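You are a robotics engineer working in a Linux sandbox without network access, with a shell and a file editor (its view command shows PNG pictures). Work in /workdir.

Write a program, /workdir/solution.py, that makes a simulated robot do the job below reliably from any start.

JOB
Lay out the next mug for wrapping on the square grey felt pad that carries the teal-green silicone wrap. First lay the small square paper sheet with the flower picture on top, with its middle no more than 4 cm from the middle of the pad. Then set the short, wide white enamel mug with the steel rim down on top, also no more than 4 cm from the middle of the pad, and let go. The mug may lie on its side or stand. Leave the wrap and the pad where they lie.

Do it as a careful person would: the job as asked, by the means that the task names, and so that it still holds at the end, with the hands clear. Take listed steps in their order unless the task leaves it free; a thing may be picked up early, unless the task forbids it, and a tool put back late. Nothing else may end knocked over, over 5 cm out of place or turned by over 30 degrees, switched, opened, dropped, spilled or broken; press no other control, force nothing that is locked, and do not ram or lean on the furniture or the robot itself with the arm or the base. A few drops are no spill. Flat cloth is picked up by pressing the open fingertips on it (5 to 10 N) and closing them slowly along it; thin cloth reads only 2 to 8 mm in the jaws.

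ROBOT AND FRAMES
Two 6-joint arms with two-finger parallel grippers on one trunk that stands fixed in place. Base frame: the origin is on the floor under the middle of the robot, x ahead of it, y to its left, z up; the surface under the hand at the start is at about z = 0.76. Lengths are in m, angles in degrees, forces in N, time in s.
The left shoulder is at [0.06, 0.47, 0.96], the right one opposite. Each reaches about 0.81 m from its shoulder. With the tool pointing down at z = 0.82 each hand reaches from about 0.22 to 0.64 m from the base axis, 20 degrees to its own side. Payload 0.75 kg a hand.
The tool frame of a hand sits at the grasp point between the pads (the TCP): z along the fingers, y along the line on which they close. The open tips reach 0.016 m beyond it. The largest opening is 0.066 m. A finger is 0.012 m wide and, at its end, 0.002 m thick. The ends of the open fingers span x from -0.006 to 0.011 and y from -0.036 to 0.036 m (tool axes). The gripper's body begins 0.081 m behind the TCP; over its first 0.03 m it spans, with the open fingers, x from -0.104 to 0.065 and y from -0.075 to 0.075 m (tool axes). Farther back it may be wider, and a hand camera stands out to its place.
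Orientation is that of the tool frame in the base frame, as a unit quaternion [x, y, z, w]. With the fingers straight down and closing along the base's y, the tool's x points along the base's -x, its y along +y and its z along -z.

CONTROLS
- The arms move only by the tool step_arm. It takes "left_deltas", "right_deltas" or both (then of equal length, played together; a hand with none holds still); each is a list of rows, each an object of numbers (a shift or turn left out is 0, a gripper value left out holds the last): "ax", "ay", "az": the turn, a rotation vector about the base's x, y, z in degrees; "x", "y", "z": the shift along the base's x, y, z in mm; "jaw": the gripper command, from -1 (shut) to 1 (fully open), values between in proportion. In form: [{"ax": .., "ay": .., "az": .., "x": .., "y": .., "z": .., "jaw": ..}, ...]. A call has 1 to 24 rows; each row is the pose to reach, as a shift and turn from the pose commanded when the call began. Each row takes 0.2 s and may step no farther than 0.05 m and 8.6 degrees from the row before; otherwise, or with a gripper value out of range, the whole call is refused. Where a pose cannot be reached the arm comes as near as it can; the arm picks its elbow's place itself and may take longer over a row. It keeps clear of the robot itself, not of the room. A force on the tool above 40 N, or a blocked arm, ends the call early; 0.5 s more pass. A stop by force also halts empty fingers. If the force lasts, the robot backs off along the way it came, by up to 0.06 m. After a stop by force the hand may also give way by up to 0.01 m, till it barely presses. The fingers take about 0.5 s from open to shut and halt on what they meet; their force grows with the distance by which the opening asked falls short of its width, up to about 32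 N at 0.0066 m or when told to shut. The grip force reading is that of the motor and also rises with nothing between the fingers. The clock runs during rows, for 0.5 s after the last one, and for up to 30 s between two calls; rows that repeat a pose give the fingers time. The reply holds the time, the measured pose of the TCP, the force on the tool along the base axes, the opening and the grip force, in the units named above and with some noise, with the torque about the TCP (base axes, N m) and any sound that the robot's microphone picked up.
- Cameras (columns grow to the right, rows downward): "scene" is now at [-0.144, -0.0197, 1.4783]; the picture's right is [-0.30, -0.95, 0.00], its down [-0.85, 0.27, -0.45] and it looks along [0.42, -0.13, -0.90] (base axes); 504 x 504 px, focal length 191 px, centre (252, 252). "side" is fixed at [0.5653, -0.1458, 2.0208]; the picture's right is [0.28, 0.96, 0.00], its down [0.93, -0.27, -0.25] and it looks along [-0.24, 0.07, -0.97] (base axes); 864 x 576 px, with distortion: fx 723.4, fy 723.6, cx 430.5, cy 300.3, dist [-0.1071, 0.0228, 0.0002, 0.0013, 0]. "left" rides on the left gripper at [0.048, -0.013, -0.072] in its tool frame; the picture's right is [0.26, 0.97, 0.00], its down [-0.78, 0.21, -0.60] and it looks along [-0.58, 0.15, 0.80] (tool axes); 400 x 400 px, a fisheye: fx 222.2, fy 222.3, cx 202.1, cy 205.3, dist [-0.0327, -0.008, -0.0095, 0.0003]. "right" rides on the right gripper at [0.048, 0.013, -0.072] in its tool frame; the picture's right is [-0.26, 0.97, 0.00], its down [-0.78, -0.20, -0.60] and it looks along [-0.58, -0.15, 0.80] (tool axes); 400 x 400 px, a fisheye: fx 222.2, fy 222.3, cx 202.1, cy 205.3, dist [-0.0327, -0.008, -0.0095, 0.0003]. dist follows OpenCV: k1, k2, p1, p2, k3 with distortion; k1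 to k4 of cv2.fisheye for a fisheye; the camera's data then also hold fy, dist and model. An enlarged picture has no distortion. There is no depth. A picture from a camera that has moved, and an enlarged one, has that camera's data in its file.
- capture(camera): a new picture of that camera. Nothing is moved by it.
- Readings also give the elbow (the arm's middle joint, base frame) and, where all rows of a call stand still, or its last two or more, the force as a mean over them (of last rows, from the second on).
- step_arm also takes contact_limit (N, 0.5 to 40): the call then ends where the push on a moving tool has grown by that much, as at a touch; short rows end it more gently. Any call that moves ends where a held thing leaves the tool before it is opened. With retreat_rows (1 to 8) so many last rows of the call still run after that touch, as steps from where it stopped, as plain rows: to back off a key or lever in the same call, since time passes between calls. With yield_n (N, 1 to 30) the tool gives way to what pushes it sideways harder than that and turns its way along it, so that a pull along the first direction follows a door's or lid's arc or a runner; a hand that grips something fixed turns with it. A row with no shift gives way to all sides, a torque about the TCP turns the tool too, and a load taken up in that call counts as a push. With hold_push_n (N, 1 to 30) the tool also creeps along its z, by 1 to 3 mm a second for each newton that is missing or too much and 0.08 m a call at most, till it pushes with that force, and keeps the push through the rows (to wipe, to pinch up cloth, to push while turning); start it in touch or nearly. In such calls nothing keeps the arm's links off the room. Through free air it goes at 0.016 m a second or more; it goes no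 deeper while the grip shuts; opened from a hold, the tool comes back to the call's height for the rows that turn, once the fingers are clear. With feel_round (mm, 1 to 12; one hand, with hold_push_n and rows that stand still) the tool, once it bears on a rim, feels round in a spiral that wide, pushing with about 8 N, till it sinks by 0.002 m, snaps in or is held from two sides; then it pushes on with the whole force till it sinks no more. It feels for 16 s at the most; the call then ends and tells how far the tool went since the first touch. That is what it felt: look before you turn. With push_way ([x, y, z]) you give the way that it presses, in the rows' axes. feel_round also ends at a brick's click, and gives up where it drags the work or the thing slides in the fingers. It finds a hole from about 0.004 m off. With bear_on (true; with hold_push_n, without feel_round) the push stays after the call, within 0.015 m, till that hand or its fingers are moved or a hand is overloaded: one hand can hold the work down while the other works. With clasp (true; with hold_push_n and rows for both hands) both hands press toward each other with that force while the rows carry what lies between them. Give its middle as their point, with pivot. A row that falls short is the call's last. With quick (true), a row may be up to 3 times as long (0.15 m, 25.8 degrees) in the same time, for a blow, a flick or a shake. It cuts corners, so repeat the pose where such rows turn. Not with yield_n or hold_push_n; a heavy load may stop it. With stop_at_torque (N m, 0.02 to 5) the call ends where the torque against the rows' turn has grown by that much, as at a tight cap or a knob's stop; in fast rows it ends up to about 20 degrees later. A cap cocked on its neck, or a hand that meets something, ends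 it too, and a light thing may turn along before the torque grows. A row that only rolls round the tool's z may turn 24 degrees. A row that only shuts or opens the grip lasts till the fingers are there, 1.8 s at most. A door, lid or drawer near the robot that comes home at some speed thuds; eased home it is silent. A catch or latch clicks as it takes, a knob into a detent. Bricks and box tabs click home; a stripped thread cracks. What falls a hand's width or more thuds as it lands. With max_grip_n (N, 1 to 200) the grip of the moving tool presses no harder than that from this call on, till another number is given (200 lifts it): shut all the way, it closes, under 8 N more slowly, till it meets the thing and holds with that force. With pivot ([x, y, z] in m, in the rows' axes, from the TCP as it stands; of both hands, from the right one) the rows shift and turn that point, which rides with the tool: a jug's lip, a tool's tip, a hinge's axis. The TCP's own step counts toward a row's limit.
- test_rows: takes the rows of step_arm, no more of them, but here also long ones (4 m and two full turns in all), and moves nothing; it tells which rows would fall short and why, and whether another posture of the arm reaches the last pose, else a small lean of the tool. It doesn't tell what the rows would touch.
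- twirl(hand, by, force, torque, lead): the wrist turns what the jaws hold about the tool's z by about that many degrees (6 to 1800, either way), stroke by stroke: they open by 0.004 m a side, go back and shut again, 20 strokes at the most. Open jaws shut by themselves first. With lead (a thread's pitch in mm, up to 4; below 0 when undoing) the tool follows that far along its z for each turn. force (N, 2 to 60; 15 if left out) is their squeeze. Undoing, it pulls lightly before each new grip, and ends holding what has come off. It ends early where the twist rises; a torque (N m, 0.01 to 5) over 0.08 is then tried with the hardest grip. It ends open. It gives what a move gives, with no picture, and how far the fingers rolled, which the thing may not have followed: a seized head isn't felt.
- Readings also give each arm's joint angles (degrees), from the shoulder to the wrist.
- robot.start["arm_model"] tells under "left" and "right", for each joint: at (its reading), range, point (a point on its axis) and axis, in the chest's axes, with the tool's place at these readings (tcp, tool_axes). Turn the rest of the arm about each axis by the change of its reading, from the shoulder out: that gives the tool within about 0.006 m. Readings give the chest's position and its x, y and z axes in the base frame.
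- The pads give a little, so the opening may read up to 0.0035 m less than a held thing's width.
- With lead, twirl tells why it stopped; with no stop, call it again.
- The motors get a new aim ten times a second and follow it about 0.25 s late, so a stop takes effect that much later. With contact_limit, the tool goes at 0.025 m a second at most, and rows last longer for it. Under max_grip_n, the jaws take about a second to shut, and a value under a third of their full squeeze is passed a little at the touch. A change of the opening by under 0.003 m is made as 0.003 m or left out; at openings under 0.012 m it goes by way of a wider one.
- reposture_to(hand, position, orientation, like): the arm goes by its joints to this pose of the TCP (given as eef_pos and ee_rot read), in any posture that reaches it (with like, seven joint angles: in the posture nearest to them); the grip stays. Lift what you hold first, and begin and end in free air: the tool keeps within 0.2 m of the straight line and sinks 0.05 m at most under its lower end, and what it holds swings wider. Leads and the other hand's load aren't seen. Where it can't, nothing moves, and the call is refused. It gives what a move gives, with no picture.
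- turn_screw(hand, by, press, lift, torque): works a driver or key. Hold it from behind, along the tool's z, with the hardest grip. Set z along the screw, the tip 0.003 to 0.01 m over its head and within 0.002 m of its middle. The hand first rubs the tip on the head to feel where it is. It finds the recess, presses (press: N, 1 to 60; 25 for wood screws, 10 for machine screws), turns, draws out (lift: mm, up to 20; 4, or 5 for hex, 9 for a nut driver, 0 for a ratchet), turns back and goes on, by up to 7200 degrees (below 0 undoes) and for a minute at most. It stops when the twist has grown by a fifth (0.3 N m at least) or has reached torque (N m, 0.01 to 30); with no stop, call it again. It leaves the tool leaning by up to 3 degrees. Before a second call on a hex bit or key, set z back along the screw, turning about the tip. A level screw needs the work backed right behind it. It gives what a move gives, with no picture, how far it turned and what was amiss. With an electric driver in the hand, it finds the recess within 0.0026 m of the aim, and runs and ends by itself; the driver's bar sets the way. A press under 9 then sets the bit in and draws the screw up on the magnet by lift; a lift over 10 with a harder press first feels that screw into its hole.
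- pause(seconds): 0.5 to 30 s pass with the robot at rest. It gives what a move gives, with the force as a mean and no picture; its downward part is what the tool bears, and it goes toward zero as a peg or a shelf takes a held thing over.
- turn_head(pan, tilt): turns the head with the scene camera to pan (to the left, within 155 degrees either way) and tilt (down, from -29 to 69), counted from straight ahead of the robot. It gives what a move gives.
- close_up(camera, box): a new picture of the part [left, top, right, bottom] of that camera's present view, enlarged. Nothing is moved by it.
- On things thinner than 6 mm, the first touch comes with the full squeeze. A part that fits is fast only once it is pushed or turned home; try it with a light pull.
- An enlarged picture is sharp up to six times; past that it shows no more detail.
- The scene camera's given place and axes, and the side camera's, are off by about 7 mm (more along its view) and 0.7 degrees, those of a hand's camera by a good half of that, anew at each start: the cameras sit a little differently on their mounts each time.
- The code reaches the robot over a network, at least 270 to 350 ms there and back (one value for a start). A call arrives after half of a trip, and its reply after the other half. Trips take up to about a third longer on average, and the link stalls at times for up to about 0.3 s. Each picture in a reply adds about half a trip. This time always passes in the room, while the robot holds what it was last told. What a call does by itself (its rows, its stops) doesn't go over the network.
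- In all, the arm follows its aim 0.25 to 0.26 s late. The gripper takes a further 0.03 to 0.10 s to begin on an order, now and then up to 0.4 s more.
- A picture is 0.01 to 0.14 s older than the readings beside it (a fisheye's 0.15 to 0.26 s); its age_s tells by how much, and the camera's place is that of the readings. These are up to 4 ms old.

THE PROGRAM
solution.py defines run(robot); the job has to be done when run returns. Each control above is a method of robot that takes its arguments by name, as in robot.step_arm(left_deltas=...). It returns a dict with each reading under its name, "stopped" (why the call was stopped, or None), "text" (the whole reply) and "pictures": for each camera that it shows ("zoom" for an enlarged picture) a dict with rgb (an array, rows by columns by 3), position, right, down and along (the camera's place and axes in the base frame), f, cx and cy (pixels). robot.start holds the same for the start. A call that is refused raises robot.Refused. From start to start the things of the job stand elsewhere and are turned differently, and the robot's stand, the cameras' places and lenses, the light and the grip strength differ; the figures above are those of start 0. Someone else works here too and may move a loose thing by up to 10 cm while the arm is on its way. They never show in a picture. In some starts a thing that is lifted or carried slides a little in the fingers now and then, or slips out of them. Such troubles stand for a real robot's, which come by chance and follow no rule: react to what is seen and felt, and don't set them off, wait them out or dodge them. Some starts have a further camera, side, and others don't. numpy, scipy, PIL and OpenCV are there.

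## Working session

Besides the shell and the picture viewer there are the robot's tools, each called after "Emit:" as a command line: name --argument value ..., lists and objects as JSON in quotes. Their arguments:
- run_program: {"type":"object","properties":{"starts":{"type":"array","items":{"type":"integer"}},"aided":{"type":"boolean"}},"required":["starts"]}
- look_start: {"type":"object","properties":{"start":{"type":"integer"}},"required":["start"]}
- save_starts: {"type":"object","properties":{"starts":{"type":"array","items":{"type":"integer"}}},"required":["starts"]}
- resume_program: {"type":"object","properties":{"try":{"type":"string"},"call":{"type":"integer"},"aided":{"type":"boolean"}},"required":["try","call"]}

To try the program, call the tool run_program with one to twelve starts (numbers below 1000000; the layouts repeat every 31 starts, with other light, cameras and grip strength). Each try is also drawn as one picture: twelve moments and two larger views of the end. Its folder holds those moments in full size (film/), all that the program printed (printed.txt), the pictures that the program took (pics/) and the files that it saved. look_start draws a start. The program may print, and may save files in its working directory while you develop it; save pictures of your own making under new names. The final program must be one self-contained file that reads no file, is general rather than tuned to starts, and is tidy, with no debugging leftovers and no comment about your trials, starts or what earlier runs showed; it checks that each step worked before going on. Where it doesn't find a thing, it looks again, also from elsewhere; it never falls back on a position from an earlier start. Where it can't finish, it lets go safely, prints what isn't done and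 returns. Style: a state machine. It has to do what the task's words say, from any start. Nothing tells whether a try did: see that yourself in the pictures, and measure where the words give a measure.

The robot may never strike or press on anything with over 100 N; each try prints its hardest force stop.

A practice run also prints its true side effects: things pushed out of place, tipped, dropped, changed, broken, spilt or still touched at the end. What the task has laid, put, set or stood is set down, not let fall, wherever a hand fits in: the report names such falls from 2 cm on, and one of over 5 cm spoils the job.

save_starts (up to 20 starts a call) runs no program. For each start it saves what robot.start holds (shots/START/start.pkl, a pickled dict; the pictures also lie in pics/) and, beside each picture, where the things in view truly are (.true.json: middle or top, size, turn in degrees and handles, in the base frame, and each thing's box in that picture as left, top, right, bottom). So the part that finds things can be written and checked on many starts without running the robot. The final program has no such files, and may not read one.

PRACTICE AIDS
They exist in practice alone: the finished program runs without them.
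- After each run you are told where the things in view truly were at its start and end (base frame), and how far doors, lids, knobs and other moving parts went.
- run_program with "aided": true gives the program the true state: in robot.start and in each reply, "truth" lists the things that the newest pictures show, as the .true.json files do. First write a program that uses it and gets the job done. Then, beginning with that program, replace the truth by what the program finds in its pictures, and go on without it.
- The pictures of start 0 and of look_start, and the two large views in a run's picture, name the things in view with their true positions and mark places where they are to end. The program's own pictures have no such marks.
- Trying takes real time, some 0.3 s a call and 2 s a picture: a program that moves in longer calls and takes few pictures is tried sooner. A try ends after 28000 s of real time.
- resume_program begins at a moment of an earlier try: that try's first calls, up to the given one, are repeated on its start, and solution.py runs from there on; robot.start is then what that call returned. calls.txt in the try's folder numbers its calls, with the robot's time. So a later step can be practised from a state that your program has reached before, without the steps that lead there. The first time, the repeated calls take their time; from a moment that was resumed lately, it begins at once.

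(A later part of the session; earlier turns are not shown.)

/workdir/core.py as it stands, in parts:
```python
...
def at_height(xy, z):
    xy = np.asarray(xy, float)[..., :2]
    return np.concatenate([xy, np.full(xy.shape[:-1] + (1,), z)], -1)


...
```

Emit:
run_program --starts '[1015,1017,1018,1021,1022,1023]' --aided true

```text
start 1015: the program ran to its end; ended at 32 s after 25 calls; force stops 0; side effects: transfer coaster is still touched; picture: runs/019_start1015/film.png
truly, at the start (base frame, m): coaster transfer sheet middle [0.4, 0.21, 0.761], its own corners [[0.447, 0.262, 0.762], [0.453, 0.163, 0.761], [0.353, 0.157, 0.762], [0.348, 0.257, 0.762]], 100% lying open; pressing pad middle [0.368, -0.033, 0.766], turned 83.0 degrees; enamel mug middle [0.364, -0.293, 0.799], turned 177.0 degrees; teal silicone wrap hasp middle [0.38, 0.077, 0.786], turned to 124.0 degrees (shut 0.0, open -80.0); teal silicone wrap latch bar middle [0.38, 0.077, 0.776], turned 84.0 degrees; teal silicone wrap hook bar middle [0.356, -0.147, 0.776], turned 84.0 degrees; teal silicone wrap middle [0.368, -0.033, 0.774], its own corners [[0.416, -0.143, 0.778], [0.438, 0.064, 0.778], [0.32, 0.077, 0.778], [0.298, -0.13, 0.778]], 100% lying open; butcher paper sheet middle [0.59, -0.216, 0.76], its own corners [[0.572, -0.067, 0.76], [0.47, -0.307, 0.761], [0.608, -0.365, 0.761], [0.71, -0.126, 0.76]], 100% lying open; tumbler lid middle [0.592, 0.088, 0.768], turned -70.0 degrees; trivet middle [0.63, -0.47, 0.769], turned -85.0 degrees; steel tumbler middle [0.739, 0.019, 0.802], turned -64.0 degrees; coaster blank middle [0.58, -0.62, 0.762], turned -84.0 degrees; basket release button middle [0.771, 0.181, 0.95], slid to -0.0 (shut 0.0, open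 0.005); tumbler transfer paper middle [0.745, 0.016, 0.806], its own corners [[0.684, -0.033, 0.838], [0.7, -0.051, 0.806], [0.831, 0.022, 0.812], [0.813, 0.044, 0.839]], 30% lying open
truly, at the end (base frame, m): coaster transfer sheet middle [0.382, 0.227, 0.854], its own corners [[0.426, 0.282, 0.85], [0.41, 0.199, 0.796], [0.339, 0.171, 0.86], [0.355, 0.252, 0.899]], 62% lying open; pressing pad middle [0.368, -0.033, 0.766], turned 83.0 degrees; enamel mug middle [0.364, -0.293, 0.799], turned 177.0 degrees; teal silicone wrap hasp middle [0.38, 0.077, 0.786], turned to 124.0 degrees (shut 0.0, open -80.0); teal silicone wrap latch bar middle [0.38, 0.077, 0.776], turned 84.0 degrees; teal silicone wrap middle [0.368, -0.033, 0.774], its own corners [[0.416, -0.143, 0.778], [0.438, 0.064, 0.778], [0.32, 0.077, 0.778], [0.298, -0.13, 0.778]], 100% lying open; tumbler lid middle [0.592, 0.088, 0.768], turned -70.0 degrees; coaster blank middle [0.58, -0.62, 0.762], turned -84.0 degrees; trivet middle [0.63, -0.47, 0.769], turned -85.0 degrees; basket release button middle [0.771, 0.181, 0.95], slid to -0.0 (shut 0.0, open 0.005); button guard middle [0.77, 0.18, 0.956], slid to 0.0 (shut 0.0, open 0.022); teal silicone wrap hook bar middle [0.356, -0.147, 0.776], turned 84.0 degrees; transfer sheet box middle [0.704, 0.491, 0.783], turned 43.0 degrees
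truly, parts that move: teal silicone wrap hasp turns from 0 (shut) to -80 (open) degrees: 124 at the start, 124 to 124 on the way, 124 at the end; basket release button slides from 0 (shut) to 5 (open) mm: -0 at the start, -0 to -0 on the way, -0 at the end; tape drum turns from 0 (shut) to 360 (open) degrees: -0 at the start, -0 to -0 on the way, -0 at the end; button guard slides from 0 (shut) to 22 (open) mm: 0 at the start, 0 to 0 on the way, 0 at the end
EXP ('fast', 0.017, 1)
d 0.0173 0.001/33.1/Fz11.5
shut [0.397, 0.213, 0.761] 1.0 [1, 1, 1, -1]
HELD 0.0008 33.1
lift [0.383, 0.226, 0.855] 0.63 [89, 35, 99, 138]
Done.

start 1017: the program ran to its end; ended at 33 s after 25 calls; force stops 0; side effects: transfer coaster is still touched; picture: runs/019_start1017/film.png
truly, at the start (base frame, m): coaster transfer sheet middle [0.45, 0.16, 0.761], its own corners [[0.497, 0.212, 0.762], [0.503, 0.113, 0.761], [0.403, 0.107, 0.762], [0.397, 0.207, 0.762]], 100% lying open; pressing pad middle [0.417, -0.065, 0.766], turned -106.0 degrees; enamel mug middle [0.318, -0.385, 0.799], turned 167.0 degrees; teal silicone wrap hasp middle [0.389, -0.172, 0.786], turned to 124.1 degrees (shut 0.0, open -80.0); teal silicone wrap latch bar middle [0.389, -0.172, 0.776], turned -104.0 degrees; teal silicone wrap middle [0.417, -0.065, 0.774], its own corners [[0.385, 0.05, 0.778], [0.333, -0.151, 0.778], [0.449, -0.181, 0.778], [0.501, 0.021, 0.778]], 100% lying open; teal silicone wrap hook bar middle [0.446, 0.046, 0.776], turned -104.0 degrees; butcher paper sheet middle [0.64, -0.266, 0.76], its own corners [[0.622, -0.117, 0.76], [0.52, -0.356, 0.761], [0.659, -0.415, 0.761], [0.76, -0.176, 0.76]], 100% lying open; tumbler lid middle [0.642, 0.038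, 0.768], turned -70.0 degrees
truly, at the end (base frame, m): coaster transfer sheet middle [0.432, 0.155, 0.908], its own corners [[0.462, 0.217, 0.921], [0.49, 0.13, 0.883], [0.407, 0.119, 0.899], [0.388, 0.166, 0.958]], 78% lying open; pressing pad middle [0.417, -0.065, 0.766], turned -106.0 degrees; enamel mug middle [0.318, -0.385, 0.799], turned 167.0 degrees; teal silicone wrap hook bar middle [0.446, 0.046, 0.776], turned -104.0 degrees; teal silicone wrap middle [0.417, -0.065, 0.774], its own corners [[0.385, 0.05, 0.778], [0.333, -0.151, 0.778], [0.449, -0.181, 0.778], [0.501, 0.021, 0.778]], 100% lying open; tumbler lid middle [0.642, 0.038, 0.768], turned -70.0 degrees; teal silicone wrap hasp middle [0.389, -0.172, 0.786], turned to 124.1 degrees (shut 0.0, open -80.0); teal silicone wrap latch bar middle [0.389, -0.172, 0.776], turned -104.0 degrees; steel tumbler middle [0.789, -0.031, 0.802], turned -64.0 degrees; tumbler transfer paper middle [0.795, -0.033, 0.806], its own corners [[0.734, -0.083, 0.838], [0.75, -0.101, 0.806], [0.881, -0.028, 0.812], [0.863, -0.006, 0.839]], 30% lying open; coaster blank middle [0.63, -0.67, 0.762], turned -84.0 degrees; trivet middle [0.68, -0.52, 0.769], turned -85.0 degrees
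truly, parts that move: teal silicone wrap hasp turns from 0 (shut) to -80 (open) degrees: 124.1 at the start, 124.1 to 124.1 on the way, 124.1 at the end; tape drum turns from 0 (shut) to 360 (open) degrees: -0 at the start, -0 to -0 on the way, -0 at the end
EXP ('fast', 0.028, 2)
d 0.0275 0.0014/23.9/Fz10.5
shut [0.433, 0.156, 0.771] 0.84 [10, 9, 4, 53]
HELD 0.0014 23.6
lift [0.432, 0.156, 0.908] 0.78 [160, 122, 137, 197]
Done.

start 1018: the program ran to its end; ended at 32 s after 25 calls; force stops 0; side effects: transfer coaster is still touched; picture: runs/019_start1018/film.png
truly, at the start (base frame, m): coaster transfer sheet middle [0.45, 0.16, 0.761], its own corners [[0.497, 0.212, 0.762], [0.503, 0.113, 0.761], [0.403, 0.107, 0.762], [0.398, 0.207, 0.762]], 100% lying open; pressing pad middle [0.404, -0.061, 0.766], turned -90.0 degrees; enamel mug middle [0.434, -0.357, 0.799], turned 83.0 degrees; teal silicone wrap hasp middle [0.407, -0.171, 0.786], turned to 124.0 degrees (shut 0.0, open -80.0); teal silicone wrap hook bar middle [0.401, 0.053, 0.776], turned -89.0 degrees; teal silicone wrap latch bar middle [0.407, -0.172, 0.776], turned -89.0 degrees; teal silicone wrap middle [0.404, -0.061, 0.774], its own corners [[0.342, 0.041, 0.778], [0.347, -0.167, 0.778], [0.466, -0.164, 0.778], [0.461, 0.044, 0.778]], 100% lying open; butcher paper sheet middle [0.64, -0.266, 0.76], its own corners [[0.622, -0.117, 0.76], [0.52, -0.357, 0.761], [0.658, -0.415, 0.761], [0.76, -0.176, 0.76]], 100% lying open; tumbler lid middle [0.642, 0.038, 0.768], turned -70.0 degrees
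truly, at the end (base frame, m): coaster transfer sheet middle [0.473, 0.166, 0.862], its own corners [[0.494, 0.211, 0.904], [0.534, 0.133, 0.874], [0.45, 0.113, 0.822], [0.411, 0.198, 0.856]], 84% lying open; pressing pad middle [0.404, -0.061, 0.766], turned -90.0 degrees; enamel mug middle [0.434, -0.357, 0.799], turned 83.0 degrees; teal silicone wrap hook bar middle [0.401, 0.053, 0.776], turned -89.0 degrees; tumbler lid middle [0.642, 0.038, 0.768], turned -70.0 degrees; teal silicone wrap middle [0.404, -0.061, 0.774], its own corners [[0.342, 0.041, 0.778], [0.347, -0.167, 0.778], [0.466, -0.164, 0.778], [0.461, 0.044, 0.778]], 100% lying open; basket release button middle [0.821, 0.131, 0.95], slid to -0.0 (shut 0.0, open 0.005); button guard middle [0.82, 0.13, 0.956], slid to 0.0 (shut 0.0, open 0.022); air fryer drawer middle [0.853, 0.206, 0.864], slid to 0.0 (shut 0.0, open 0.235); transfer sheet box middle [0.754, 0.441, 0.783], turned 43.0 degrees; air fryer timer dial middle [0.847, 0.192, 1.045], turned to 0.0 degrees (shut 0.0, open 300.0); steel tumbler middle [0.789, -0.031, 0.802], turned -64.0 degrees; tumbler transfer paper middle [0.795, -0.034, 0.806], its own corners [[0.734, -0.083, 0.838], [0.75, -0.101, 0.806], [0.881, -0.028, 0.812], [0.863, -0.006, 0.839]], 30% lying open; air fryer middle [0.886, 0.28, 0.912], turned -113.0 degrees; air fryer temperature dial middle [0.869, 0.239, 1.066], turned to 0.0 degrees (shut 0.0, open 240.0); tape dispenser middle [0.684, 0.538, 0.801], turned 43.0 degrees
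truly, parts that move: teal silicone wrap hasp turns from 0 (shut) to -80 (open) degrees: 124 at the start, 124 to 124 on the way, 124 at the end; tape drum turns from 0 (shut) to 360 (open) degrees: -0 at the start, -0 to -0 on the way, -0 at the end; basket release button slides from 0 (shut) to 5 (open) mm: -0 at the start, -0 to -0 on the way, -0 at the end; button guard slides from 0 (shut) to 22 (open) mm: 0 at the start, 0 to 0 on the way, 0 at the end; air fryer drawer slides from 0 (shut) to 235 (open) mm: 0 at the start, 0 to 0 on the way, 0 at the end; air fryer timer dial turns from 0 (shut) to 300 (open) degrees: 0 at the start, 0 to 0 on the way, 0 at the end; air fryer temperature dial turns from 0 (shut) to 240 (open) degrees: 0 at the start, 0 to 0 on the way, 0 at the end
EXP ('fast', 0.022, 0)
d 0.0221 0.0007/32.7/Fz9.7
shut [0.466, 0.16, 0.777] 0.95 [9, 16, 40, 14]
HELD 0.0005 33.8
lift [0.473, 0.167, 0.862] 0.84 [143, 113, 61, 95]
Done.

start 1021: the program ran to its end; ended at 34 s after 25 calls; force stops 0; side effects: wrap a bar was pushed out of place; picture: runs/019_start1021/film.png
truly, at the start (base frame, m): coaster transfer sheet middle [0.4, 0.16, 0.761], its own corners [[0.447, 0.212, 0.762], [0.453, 0.113, 0.761], [0.353, 0.107, 0.762], [0.348, 0.207, 0.762]], 100% lying open; pressing pad middle [0.368, -0.044, 0.766], turned 96.0 degrees; enamel mug middle [0.321, -0.249, 0.799], turned 171.0 degrees; teal silicone wrap hook bar middle [0.381, -0.158, 0.776], turned 97.0 degrees; teal silicone wrap hasp middle [0.355, 0.065, 0.786], turned to 124.1 degrees (shut 0.0, open -80.0); teal silicone wrap latch bar middle [0.355, 0.066, 0.776], turned 97.0 degrees; teal silicone wrap middle [0.368, -0.044, 0.774],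 its own corners [[0.439, -0.14, 0.778], [0.415, 0.066, 0.778], [0.297, 0.052, 0.778], [0.321, -0.154, 0.778]], 100% lying open; butcher paper sheet middle [0.59, -0.266, 0.76], its own corners [[0.572, -0.117, 0.76], [0.47, -0.357, 0.761], [0.608, -0.415, 0.761], [0.71, -0.176, 0.76]], 100% lying open; tumbler lid middle [0.592, 0.038, 0.768], turned -70.0 degrees; basket release button middle [0.771, 0.131, 0.95], slid to -0.0 (shut 0.0, open 0.005)
truly, at the end (base frame, m): coaster transfer sheet middle [0.4, 0.163, 0.761], its own corners [[0.452, 0.211, 0.762], [0.448, 0.111, 0.761], [0.348, 0.115, 0.761], [0.352, 0.215, 0.762]], 100% lying open; pressing pad middle [0.369, -0.044, 0.766], turned 95.0 degrees; enamel mug middle [0.321, -0.249, 0.799], turned 171.0 degrees; teal silicone wrap hasp middle [0.382, 0.112, 0.776], turned to 121.8 degrees (shut 0.0, open -80.0); teal silicone wrap latch bar middle [0.382, 0.109, 0.766], turned 88.0 degrees; teal silicone wrap middle [0.379, -0.001, 0.774], its own corners [[0.435, -0.106, 0.778], [0.441, 0.101, 0.77], [0.322, 0.105, 0.769], [0.316, -0.103, 0.778]], 100% lying open; teal silicone wrap hook bar middle [0.375, -0.115, 0.776], turned 88.0 degrees; tumbler lid middle [0.592, 0.038, 0.768], turned -70.0 degrees; trivet middle [0.63, -0.52, 0.769], turned -85.0 degrees; coaster blank middle [0.58, -0.67, 0.762], turned -84.0 degrees; steel tumbler middle [0.739, -0.031, 0.802], turned -64.0 degrees; tumbler transfer paper middle [0.745, -0.034, 0.806], its own corners [[0.684, -0.083, 0.838], [0.7, -0.101, 0.806], [0.831, -0.028, 0.812], [0.813, -0.006, 0.839]], 30% lying open; butcher paper sheet middle [0.59, -0.266, 0.76], its own corners [[0.572, -0.117, 0.76], [0.47, -0.357, 0.761], [0.608, -0.415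, 0.761], [0.71, -0.176, 0.76]], 100% lying open
truly, parts that move: teal silicone wrap hasp turns from 0 (shut) to -80 (open) degrees: 124.1 at the start, 121.2 to 124.1 on the way, 121.8 at the end; basket release button slides from 0 (shut) to 5 (open) mm: -0 at the start, -0 to -0 on the way, -0 at the end; tape drum turns from 0 (shut) to 360 (open) degrees: -0 at the start, -0 to -0 on the way, -0 at the end
EXP ('fast', 0.022, 2)
d 0.0230 0.0/23.8/Fz11.1
shut [0.4, 0.16, 0.761] 1.0 [1, 0, 0, 1]
LOST the sheet has stayed down
lift [0.4, 0.163, 0.761] 1.0 [1, 0, 0, 1]
Done.

start 1022: the program ran to its end; ended at 33 s after 25 calls; force stops 0; side effects: transfer coaster is still touched; picture: runs/019_start1022/film.png
truly, at the start (base frame, m): coaster transfer sheet middle [0.45, 0.21, 0.761], its own corners [[0.497, 0.262, 0.762], [0.503, 0.163, 0.761], [0.403, 0.157, 0.762], [0.398, 0.257, 0.762]], 100% lying open; pressing pad middle [0.387, -0.007, 0.766], turned 164.0 degrees; enamel mug middle [0.328, -0.326, 0.799], turned -62.0 degrees; teal silicone wrap hook bar middle [0.498, -0.036, 0.776], turned 165.0 degrees; teal silicone wrap hasp middle [0.28, 0.021, 0.786], turned to 124.1 degrees (shut 0.0, open -80.0); teal silicone wrap middle [0.387, -0.007, 0.774], its own corners [[0.503, 0.024, 0.778], [0.301, 0.077, 0.778], [0.271, -0.038, 0.778], [0.472, -0.091, 0.778]], 100% lying open; teal silicone wrap latch bar middle [0.28, 0.021, 0.776], turned 165.0 degrees; butcher paper sheet middle [0.64, -0.216, 0.76], its own corners [[0.622, -0.067, 0.76], [0.52, -0.307, 0.761], [0.658, -0.365, 0.761], [0.76, -0.126, 0.76]], 100% lying open; trivet middle [0.68, -0.47, 0.769], turned -85.0 degrees; tumbler lid middle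 [0.642, 0.088, 0.768], turned -70.0 degrees
truly, at the end (base frame, m): coaster transfer sheet middle [0.453, 0.232, 0.889], its own corners [[0.489, 0.259, 0.895], [0.487, 0.174, 0.877], [0.392, 0.199, 0.881], [0.424, 0.279, 0.93]], 88% lying open; pressing pad middle [0.387, -0.007, 0.766], turned 164.0 degrees; enamel mug middle [0.328, -0.326, 0.799], turned -62.0 degrees; tumbler lid middle [0.642, 0.088, 0.768], turned -70.0 degrees; teal silicone wrap middle [0.387, -0.007, 0.774], its own corners [[0.503, 0.024, 0.778], [0.301, 0.077, 0.778], [0.271, -0.038, 0.778], [0.472, -0.091, 0.778]], 100% lying open; teal silicone wrap hook bar middle [0.498, -0.036, 0.776], turned 165.0 degrees; teal silicone wrap hasp middle [0.28, 0.021, 0.786], turned to 124.1 degrees (shut 0.0, open -80.0); teal silicone wrap latch bar middle [0.28, 0.021, 0.776], turned 165.0 degrees; air fryer drawer middle [0.853, 0.256, 0.864], slid to 0.0 (shut 0.0, open 0.235); transfer sheet box middle [0.754, 0.491, 0.783], turned 43.0 degrees; air fryer timer dial middle [0.847, 0.242, 1.045], turned to 0.0 degrees (shut 0.0, open 300.0); steel tumbler middle [0.789, 0.019, 0.802], turned -64.0 degrees; tumbler transfer paper middle [0.795, 0.016, 0.806], its own corners [[0.734, -0.033, 0.838], [0.75, -0.051, 0.806], [0.881, 0.022, 0.812], [0.863, 0.044, 0.839]], 30% lying open; fryer basket middle [0.884, 0.327, 0.866], turned -113.0 degrees; tape dispenser middle [0.684, 0.588, 0.801], turned 43.0 degrees; air fryer middle [0.886, 0.33, 0.912], turned -113.0 degrees
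truly, parts that move: teal silicone wrap hasp turns from 0 (shut) to -80 (open) degrees: 124.1 at the start, 124.1 to 124.1 on the way, 124.1 at the end; tape drum turns from 0 (shut) to 360 (open) degrees: -0 at the start, -0 to -0 on the way, -0 at the end; air fryer drawer slides from 0 (shut) to 235 (open) mm: 0 at the start, 0 to 0 on the way, 0 at the end; air fryer timer dial turns from 0 (shut) to 300 (open) degrees: 0 at the start, 0 to 0 on the way, 0 at the end; basket release button slides from 0 (shut) to 5 (open) mm: -0 at the start, -0 to -0 on the way, -0 at the end; button guard slides from 0 (shut) to 22 (open) mm: 0 at the start, 0 to 0 on the way, 0 at the end; air fryer temperature dial turns from 0 (shut) to 240 (open) degrees: 0 at the start, 0 to 0 on the way, 0 at the end
EXP ('fast', 0.028, 0)
d 0.0261 0.0015/33.4/Fz10.5
shut [0.453, 0.233, 0.768] 0.94 [5, 14, 8, 32]
HELD 0.0015 32.6
lift [0.453, 0.232, 0.889] 0.88 [134, 116, 120, 168]
Done.

start 1023: the program ran to its end; ended at 32 s after 25 calls; force stops 0; side effects: none; picture: runs/019_start1023/film.png
truly, at the start (base frame, m): coaster transfer sheet middle [0.4, 0.21, 0.761], its own corners [[0.447, 0.262, 0.762], [0.453, 0.163, 0.761], [0.353, 0.157, 0.762], [0.348, 0.257, 0.762]], 100% lying open; pressing pad middle [0.35, -0.013, 0.766], turned 14.0 degrees; enamel mug middle [0.294, -0.311, 0.799], turned -162.0 degrees; teal silicone wrap hook bar middle [0.24, -0.044, 0.776], turned 15.0 degrees; teal silicone wrap hasp middle [0.456, 0.016, 0.786], turned to 124.1 degrees (shut 0.0, open -80.0); teal silicone wrap middle [0.35, -0.013, 0.774], its own corners [[0.266, -0.098, 0.778], [0.466, -0.043, 0.778], [0.435, 0.072, 0.778], [0.234, 0.017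, 0.778]], 100% lying open; teal silicone wrap latch bar middle [0.457, 0.016, 0.776], turned 15.0 degrees; tumbler lid middle [0.592, 0.088, 0.768], turned -70.0 degrees; button guard middle [0.77, 0.18, 0.956], slid to 0.0 (shut 0.0, open 0.022); basket release button middle [0.771, 0.181, 0.95], slid to -0.0 (shut 0.0, open 0.005); butcher paper sheet middle [0.59, -0.216, 0.76], its own corners [[0.572, -0.067, 0.76], [0.47, -0.307, 0.761], [0.608, -0.365, 0.761], [0.71, -0.126, 0.76]], 100% lying open; air fryer timer dial middle [0.797, 0.242, 1.045], turned to 0.0 degrees (shut 0.0, open 300.0); steel tumbler middle [0.739, 0.019, 0.802], turned -64.0 degrees; air fryer drawer middle [0.803, 0.256, 0.864], slid to 0.0 (shut 0.0, open 0.235); tumbler transfer paper middle [0.745, 0.016, 0.806], its own corners [[0.684, -0.033, 0.838], [0.7, -0.051, 0.806], [0.831, 0.022, 0.812], [0.813, 0.044, 0.839]], 30% lying open; air fryer temperature dial middle [0.819, 0.289, 1.066], turned to 0.0 degrees (shut 0.0, open 240.0)
truly, at the end (base frame, m): coaster transfer sheet middle [0.394, 0.215, 0.762], its own corners [[0.438, 0.263, 0.767], [0.444, 0.166, 0.764], [0.345, 0.165, 0.761], [0.343, 0.265, 0.764]], 100% lying open; pressing pad middle [0.35, -0.013, 0.766], turned 14.0 degrees; enamel mug middle [0.294, -0.311, 0.799], turned -162.0 degrees; tumbler lid middle [0.592, 0.088, 0.768], turned -70.0 degrees; teal silicone wrap hasp middle [0.456, 0.016, 0.786], turned to 124.1 degrees (shut 0.0, open -80.0); teal silicone wrap latch bar middle [0.457, 0.016, 0.776], turned 15.0 degrees; teal silicone wrap middle [0.35, -0.013, 0.774], its own corners [[0.266, -0.098, 0.778], [0.466, -0.043, 0.778], [0.435, 0.072, 0.778], [0.234, 0.017, 0.778]], 100% lying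 open; basket release button middle [0.771, 0.181, 0.95], slid to -0.0 (shut 0.0, open 0.005); button guard middle [0.77, 0.18, 0.956], slid to 0.0 (shut 0.0, open 0.022); air fryer drawer middle [0.803, 0.256, 0.864], slid to 0.0 (shut 0.0, open 0.235); transfer sheet box middle [0.704, 0.491, 0.783], turned 43.0 degrees; coaster blank middle [0.58, -0.62, 0.762], turned -84.0 degrees; air fryer timer dial middle [0.797, 0.242, 1.045], turned to 0.0 degrees (shut 0.0, open 300.0); teal silicone wrap hook bar middle [0.24, -0.044, 0.776], turned 15.0 degrees; steel tumbler middle [0.739, 0.019, 0.802], turned -64.0 degrees; trivet middle [0.63, -0.47, 0.769], turned -85.0 degrees
truly, parts that move: teal silicone wrap hasp turns from 0 (shut) to -80 (open) degrees: 124.1 at the start, 124.1 to 124.1 on the way, 124.1 at the end; button guard slides from 0 (shut) to 22 (open) mm: 0 at the start, 0 to 0 on the way, 0 at the end; basket release button slides from 0 (shut) to 5 (open) mm: -0 at the start, -0 to -0 on the way, -0 at the end; air fryer timer dial turns from 0 (shut) to 300 (open) degrees: 0 at the start, 0 to 0 on the way, 0 at the end; air fryer drawer slides from 0 (shut) to 235 (open) mm: 0 at the start, 0 to 0 on the way, 0 at the end; air fryer temperature dial turns from 0 (shut) to 240 (open) degrees: 0 at the start, 0 to 0 on the way, 0 at the end; tape drum turns from 0 (shut) to 360 (open) degrees: -0 at the start, -0 to -0 on the way, -0 at the end
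EXP ('fast', 0.017, 0)
d 0.0165 0.0/24.9/Fz9.4
shut [0.395, 0.221, 0.769] 1.0 [-1, 16, 12, -1]
LOST the sheet has stayed down
lift [0.394, 0.215, 0.762] 1.0 [6, 3, 0, 3]
Done.
```

```bash
cd /workdir && grep -n -A12 "jaw': -0.6" runs/012_start10/log.txt | cut -c1-170 | head -20; grep -n -A9 "jaw': -0.6" runs/012_start12/log.txt | cut -c1-170| head -12; cat > x_slide.py <<'E'

# ---- EXPERIMENT: sliding the sheet
def run(robot):
    R=dict(robot.start); T={}
    def rep(tag,r):
        R.update(r)
        T.update({t['name']:t for t in r.get('truth') or []})
        s=T.get('coaster transfer sheet')
        print(tag,R.get('left_eef_pos'),R.get('left_ft_force'),r.get('stopped') or '', 'S',s['centre'],s['lies_open'],'W',T['teal silicone wrap']['centre'][:2],'P',T['pressing pad']['centre'][:2])
    def mv(d,step=0.02,**o):
        n=int(np.ceil(np.linalg.norm(d)/step)); j={'jaw':-1}
        return robot.step_arm(left_deltas=[{**dict(zip('xyz',(np.array(d)*1000*i/n).tolist())),**j} for i in range(1,n+1)],**o)
    rep('0',robot.capture(camera='scene')); rep('0',robot.pause(seconds=0.5))
    S=np.array(T['coaster transfer sheet']['centre']); P=np.array(T['pressing pad']['centre'])
    way=at_height(P-S,0); dist=np.linalg.norm(way); way/=dist
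    spot=S+0.02*way+ERR
    rep('over',mv(at_height(spot,0.86)-R['left_eef_pos'],0.035))
    rep('over',mv(at_height(spot,0.80)-R['left_eef_pos']))
    rep('press',robot.step_arm(left_deltas=[{'x':0}]*8,hold_push_n=F))
    robot.close_up(camera='scene',box=[180,120,330,270])
    for i in range(4):
        rep('slide',mv(way*dist/4,0.005,hold_push_n=F))
        rep('   ',robot.close_up(camera='scene',box=[180,120,330,270]))
    rep('up',mv([0,0,0.15]))
    rep('up',mv([0,0.3,0.05],0.04))
    rep('   ',robot.close_up(camera='scene',box=[180,120,330,270]))
E
(cat core.py; echo 'F=2;ERR=np.array([0.01,-0.005,0])'; cat x_slide.py) > solution.py
```

```text
72:  42 t65.8 left n2 {'jaw': -0.6}  -> [0.3863, 0.0508, 0.9182] F [-5.9, 8.0, 0.9] op 0.0141 0.1  
73-  43 t67.0 left n2 {'z': 35.1}  -> [0.3859, 0.0515, 0.933] F [-1.1, 2.1, -8.9] op 0.0141 0.2  
74-* recover -> survey 2.4s 
75-  44 t67.9 left n1 {'z': 21.1}  -> [0.3868, 0.0506, 0.9534] F [-0.5, 1.4, -9.3] op 0.0141 0.0  
76-  45 t71.5 left n14 {'x': -62.3, 'y': 469.4, 'z': 61.6, 'ax': 18.5, 'ay': 10.8, 'az': -56.0, 'jaw': 1.0}  -> [0.3224, 0.5135, 1.0376] F [-5.9, -1.5, -8.3] op 0.0659 0.
77-  46 t71.5 close_up scene S [0.46, 0.027, 0.779] [27, 21, 22, 19] 1.0 M [0.455, -0.368, 0.799] -100.0 0 P [0.403, -0.042, 0.766]
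78-* find_pad -> ([0.386, -0.038, 0.776], 16.5000) 0.5s 
79-  47 t71.5 close_up scene S [0.46, 0.027, 0.779] [27, 21, 22, 19] 1.0 M [0.455, -0.368, 0.799] -100.0 0 P [0.403, -0.042, 0.766]
80-* find -> None 0.2s 
81-  48 t71.5 close_up scene S [0.46, 0.027, 0.779] [27, 21, 22, 19] 1.0 M [0.455, -0.368, 0.799] -100.0 0 P [0.403, -0.042, 0.766]
82-* flower_spots -> ([0.4598, 0.0336, 0.765]) 0.1s 
83-  49 t71.5 close_up scene S [0.46, 0.027, 0.779] [27, 21, 22, 19] 1.0 M [0.455, -0.368, 0.799] -100.0 0 P [0.403, -0.042, 0.766]
84-* find -> ([0.4478, 0.0326, 0.777], 10.0000) 0.2s 
72:  42 t67.7 left n2 {'jaw': -0.6}  -> [0.4059, 0.1495, 0.9196] F [-6.8, 7.7, 1.0] op 0.0143 0.1  
73-  43 t69.1 left n2 {'z': 32.5}  -> [0.405, 0.1506, 0.936] F [-0.7, -1.1, -9.1] op 0.0143 0.0  
74-* recover -> survey 1.2s 
75-  44 t70.3 left n1 {'z': 17.7}  -> [0.4042, 0.1513, 0.9538] F [0.8, -0.8, -8.4] op 0.0143 0.1  
76-  45 t73.5 left n11 {'x': -79.7, 'y': 368.7, 'z': 61.2, 'ax': 21.8, 'ay': 9.3, 'az': -52.2, 'jaw': 1.0}  -> [0.3262, 0.5151, 1.0275] F [2.4, -0.9, -7.6] op 0.0658 0.0 
77-  46 t73.5 close_up scene S [0.457, 0.102, 0.777] [25, 17, 20, 24] 0.98 M [0.375, -0.217, 0.799] -47.0 0 P [0.399, 0.026, 0.766]
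78-* find_pad -> ([0.39, 0.04, 0.776], 166.5000) 0.5s 
79-  47 t73.5 close_up scene S [0.457, 0.102, 0.777] [25, 17, 20, 24] 0.98 M [0.375, -0.217, 0.799] -47.0 0 P [0.399, 0.026, 0.766]
80-* find -> None 0.1s 
81-  48 t73.5 close_up scene S [0.457, 0.102, 0.777] [25, 17, 20, 24] 0.98 M [0.375, -0.217, 0.799] -47.0 0 P [0.399, 0.026, 0.766]
```

Emit:
resume_program --try "012_start10" --call 46 --aided true

```text
start 10: the program crashed; ended at 72 s after 1 calls; force stops 0; side effects: none; picture: runs/020_start10/film.png
truly, at the start (base frame, m): coaster transfer sheet middle [0.45, 0.21, 0.761], its own corners [[0.497, 0.262, 0.762], [0.503, 0.163, 0.761], [0.403, 0.157, 0.762], [0.397, 0.257, 0.762]], 100% lying open; pressing pad middle [0.403, -0.042, 0.766], turned -163.0 degrees; enamel mug middle [0.455, -0.368, 0.799], turned -100.0 degrees; teal silicone wrap hasp middle [0.298, -0.075, 0.786], turned to 124.0 degrees (shut 0.0, open -80.0); teal silicone wrap middle [0.403, -0.042, 0.774], its own corners [[0.484, 0.046, 0.778], [0.286, -0.017, 0.778], [0.322, -0.13, 0.778], [0.52, -0.067, 0.778]], 100% lying open; teal silicone wrap latch bar middle [0.297, -0.076, 0.776], turned -162.0 degrees; teal silicone wrap hook bar middle [0.512, -0.007, 0.776], turned -162.0 degrees; butcher paper sheet middle [0.64, -0.216, 0.76], its own corners [[0.622, -0.067, 0.76], [0.52, -0.306, 0.761], [0.659, -0.365, 0.761], [0.76, -0.126, 0.76]], 100% lying open; tumbler lid middle [0.642, 0.088, 0.768], turned -70.0 degrees; seam tape middle [0.775, -0.035, 0.806], turned -55.0 degrees; trivet middle [0.68, -0.47, 0.769], turned -85.0 degrees
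truly, at the end (base frame, m): coaster transfer sheet middle [0.46, 0.027, 0.779], its own corners [[0.5, 0.085, 0.788], [0.517, -0.014, 0.782], [0.418, -0.029, 0.783], [0.423, 0.057, 0.78]], 100% lying open; pressing pad middle [0.403, -0.042, 0.766], turned -163.0 degrees; enamel mug middle [0.455, -0.368, 0.799], turned -100.0 degrees; oven glove middle [0.392, 0.771, 0.774], turned -86.0 degrees; coaster blank middle [0.63, -0.62, 0.762], turned -84.0 degrees; trivet middle [0.68, -0.47, 0.769], turned -85.0 degrees; narrow heat tape roll middle [0.695, 0.603, 0.824], turned 43.0 degrees; tape drum middle [0.697, 0.6, 0.825], turned to -0.0 degrees (shut 0.0, open 360.0); tape dispenser middle [0.684, 0.588, 0.801], turned 43.0 degrees
truly, parts that move: teal silicone wrap hasp turns from 0 (shut) to -80 (open) degrees: 124 at the start, 124 to 124 on the way, 124 at the end; button guard slides from 0 (shut) to 22 (open) mm: 0 at the start, 0 to 0 on the way, 0 at the end; basket release button slides from 0 (shut) to 5 (open) mm: -0 at the start, -0 to -0 on the way, -0 at the end; air fryer timer dial turns from 0 (shut) to 300 (open) degrees: 0 at the start, 0 to 0 on the way, 0 at the end; tape drum turns from 0 (shut) to 360 (open) degrees: -0 at the start, -0 to -0 on the way, -0 at the end; air fryer drawer slides from 0 (shut) to 235 (open) mm: 0 at the start, 0 to 0 on the way, 0 at the end
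Traceback (most recent call last):
  File "solution.py", line 980, in run
    rep('0',robot.capture(camera='scene')); rep('0',robot.pause(seconds=0.5))
    ~~~^^^^^^^^^^^^^^^^^^^^^^^^^^^^^^^^^^^
  File "solution.py", line 976, in rep
    print(tag,R.get('left_eef_pos'),R.get('left_ft_force'),r.get('stopped') or '', 'S',s['centre'],s['lies_open'],'W',T['teal silicone wrap']['centre'][:2],'P',T['pressing pad']['centre'][:2])
                                                                                                                      ~^^^^^^^^^^^^^^^^^^^^^^
KeyError: 'teal silicone wrap'
```

```bash
cd /workdir && python - <<'E'
s=open('x_slide.py').read()
s=s.replace("'W',T['teal silicone wrap']['centre'][:2],","'W',[T[k]['centre'][:2] for k in T if 'silicone' in k and 'hook' not in k][:2],")
open('x_slide.py','w').write(s)
E
(cat core.py; echo 'F=2;ERR=np.array([0.01,-0.005,0])'; cat x_slide.py) > solution.py
```

```text
(no output)
```

Emit:
resume_program --try "012_start10" --call 46 --aided true

```text
start 10: the program ran to its end; ended at 93 s after 17 calls; force stops 0; side effects: none; picture: runs/021_start10/film.png
truly, at the start (base frame, m): coaster transfer sheet middle [0.45, 0.21, 0.761], its own corners [[0.497, 0.262, 0.762], [0.503, 0.163, 0.761], [0.403, 0.157, 0.762], [0.397, 0.257, 0.762]], 100% lying open; pressing pad middle [0.403, -0.042, 0.766], turned -163.0 degrees; enamel mug middle [0.455, -0.368, 0.799], turned -100.0 degrees; teal silicone wrap hasp middle [0.298, -0.075, 0.786], turned to 124.0 degrees (shut 0.0, open -80.0); teal silicone wrap middle [0.403, -0.042, 0.774], its own corners [[0.484, 0.046, 0.778], [0.286, -0.017, 0.778], [0.322, -0.13, 0.778], [0.52, -0.067, 0.778]], 100% lying open; teal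 silicone wrap latch bar middle [0.297, -0.076, 0.776], turned -162.0 degrees; teal silicone wrap hook bar middle [0.512, -0.007, 0.776], turned -162.0 degrees; butcher paper sheet middle [0.64, -0.216, 0.76], its own corners [[0.622, -0.067, 0.76], [0.52, -0.306, 0.761], [0.659, -0.365, 0.761], [0.76, -0.126, 0.76]], 100% lying open; tumbler lid middle [0.642, 0.088, 0.768], turned -70.0 degrees; seam tape middle [0.775, -0.035, 0.806], turned -55.0 degrees; trivet middle [0.68, -0.47, 0.769], turned -85.0 degrees
truly, at the end (base frame, m): coaster transfer sheet middle [0.449, 0.012, 0.778], its own corners [[0.496, 0.064, 0.785], [0.5, -0.036, 0.778], [0.401, -0.039, 0.782], [0.415, 0.046, 0.781]], 100% lying open; pressing pad middle [0.403, -0.042, 0.766], turned -163.0 degrees; enamel mug middle [0.455, -0.368, 0.799], turned -100.0 degrees; tumbler lid middle [0.642, 0.088, 0.768], turned -70.0 degrees; teal silicone wrap hook bar middle [0.512, -0.007, 0.776], turned -162.0 degrees; teal silicone wrap middle [0.403, -0.042, 0.774], its own corners [[0.484, 0.046, 0.778], [0.286, -0.017, 0.778], [0.322, -0.13, 0.778], [0.52, -0.067, 0.778]], 100% lying open; transfer sheet box middle [0.753, 0.491, 0.783], turned 43.0 degrees; teal silicone wrap hasp middle [0.298, -0.075, 0.786], turned to 124.1 degrees (shut 0.0, open -80.0); teal silicone wrap latch bar middle [0.297, -0.076, 0.776], turned -162.0 degrees; tape dispenser middle [0.684, 0.588, 0.801], turned 43.0 degrees; coaster blank middle [0.63, -0.62, 0.762], turned -84.0 degrees; tape drum middle [0.697, 0.6, 0.825], turned to -0.0 degrees (shut 0.0, open 360.0); narrow heat tape roll middle [0.695, 0.603, 0.824], turned 43.0 degrees; basket release button middle [0.821, 0.181, 0.95], slid to -0.0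 (shut 0.0, open 0.005); button guard middle [0.82, 0.18, 0.956], slid to 0.0 (shut 0.0, open 0.022); air fryer drawer middle [0.853, 0.256, 0.864], slid to 0.0 (shut 0.0, open 0.235)
truly, parts that move: teal silicone wrap hasp turns from 0 (shut) to -80 (open) degrees: 124 at the start, 124 to 124.1 on the way, 124.1 at the end; tape drum turns from 0 (shut) to 360 (open) degrees: -0 at the start, -0 to -0 on the way, -0 at the end; basket release button slides from 0 (shut) to 5 (open) mm: -0 at the start, -0 to -0 on the way, -0 at the end; button guard slides from 0 (shut) to 22 (open) mm: 0 at the start, 0 to 0 on the way, 0 at the end; air fryer drawer slides from 0 (shut) to 235 (open) mm: 0 at the start, 0 to 0 on the way, 0 at the end
0 [0.3225, 0.5146, 1.0382] [-5.5, -3.0, -8.9]  S [0.46, 0.027, 0.779] 1.0 W [] P [0.403, -0.042]
0 [0.3228, 0.5147, 1.0387] [-4.7, -1.9, -7.3]  S [0.46, 0.027, 0.779] 1.0 W [] P [0.403, -0.042]
over [0.4549, 0.0203, 0.8589] [-13.0, 15.8, -1.2]  S [0.46, 0.027, 0.779] 1.0 W [[0.403, -0.042], [0.298, -0.075]] P [0.403, -0.042]
over [0.4549, 0.0125, 0.8203] [-7.3, 9.2, 6.0]  S [0.46, 0.027, 0.779] 1.0 W [[0.403, -0.042], [0.298, -0.075]] P [0.403, -0.042]
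press [0.4541, 0.0128, 0.7931] [10.2, -11.0, 1.6]  S [0.461, 0.027, 0.779] 0.99 W [[0.403, -0.042], [0.298, -0.075]] P [0.403, -0.042]
slide [0.4456, 0.0043, 0.793] [-2.5, 4.1, 2.7]  S [0.459, 0.024, 0.778] 0.98 W [[0.403, -0.042], [0.298, -0.075]] P [0.403, -0.042]
    [0.4456, 0.0043, 0.793] [-2.5, 4.1, 2.7]  S [0.459, 0.024, 0.778] 0.98 W [[0.403, -0.042], [0.298, -0.075]] P [0.403, -0.042]
slide [0.4447, 0.0021, 0.7921] [-2.4, 6.9, 4.7]  S [0.459, 0.023, 0.778] 0.99 W [[0.403, -0.042], [0.298, -0.075]] P [0.403, -0.042]
    [0.4447, 0.0021, 0.7921] [-2.4, 6.9, 4.7]  S [0.459, 0.023, 0.778] 0.99 W [[0.403, -0.042], [0.298, -0.075]] P [0.403, -0.042]
slide [0.4399, -0.003, 0.7921] [-0.6, 4.3, 6.4]  S [0.454, 0.017, 0.778] 0.99 W [[0.403, -0.042], [0.298, -0.075]] P [0.403, -0.042]
    [0.4399, -0.003, 0.7921] [-0.6, 4.3, 6.4]  S [0.454, 0.017, 0.778] 0.99 W [[0.403, -0.042], [0.298, -0.075]] P [0.403, -0.042]
slide [0.4348, -0.0081, 0.7921] [11.0, -10.7, 9.9]  S [0.449, 0.012, 0.777] 0.99 W [[0.403, -0.042], [0.298, -0.075]] P [0.403, -0.042]
    [0.4348, -0.0081, 0.7921] [11.0, -10.7, 9.9]  S [0.449, 0.012, 0.777] 0.99 W [[0.403, -0.042], [0.298, -0.075]] P [0.403, -0.042]
up [0.4296, -0.0098, 0.8264] [-6.0, 8.3, 1.7]  S [0.449, 0.012, 0.778] 1.0 W [[0.403, -0.042], [0.298, -0.075]] P [0.403, -0.042]
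up [0.4283, 0.2867, 0.8688] [15.5, -8.3, -2.1]  S [0.449, 0.012, 0.778] 1.0 W [[0.403, -0.042], [0.298, -0.075]] P [0.403, -0.042]
    [0.4283, 0.2867, 0.8688] [15.5, -8.3, -2.1]  S [0.449, 0.012, 0.778] 1.0 W [[0.403, -0.042], [0.298, -0.075]] P [0.403, -0.042]
```

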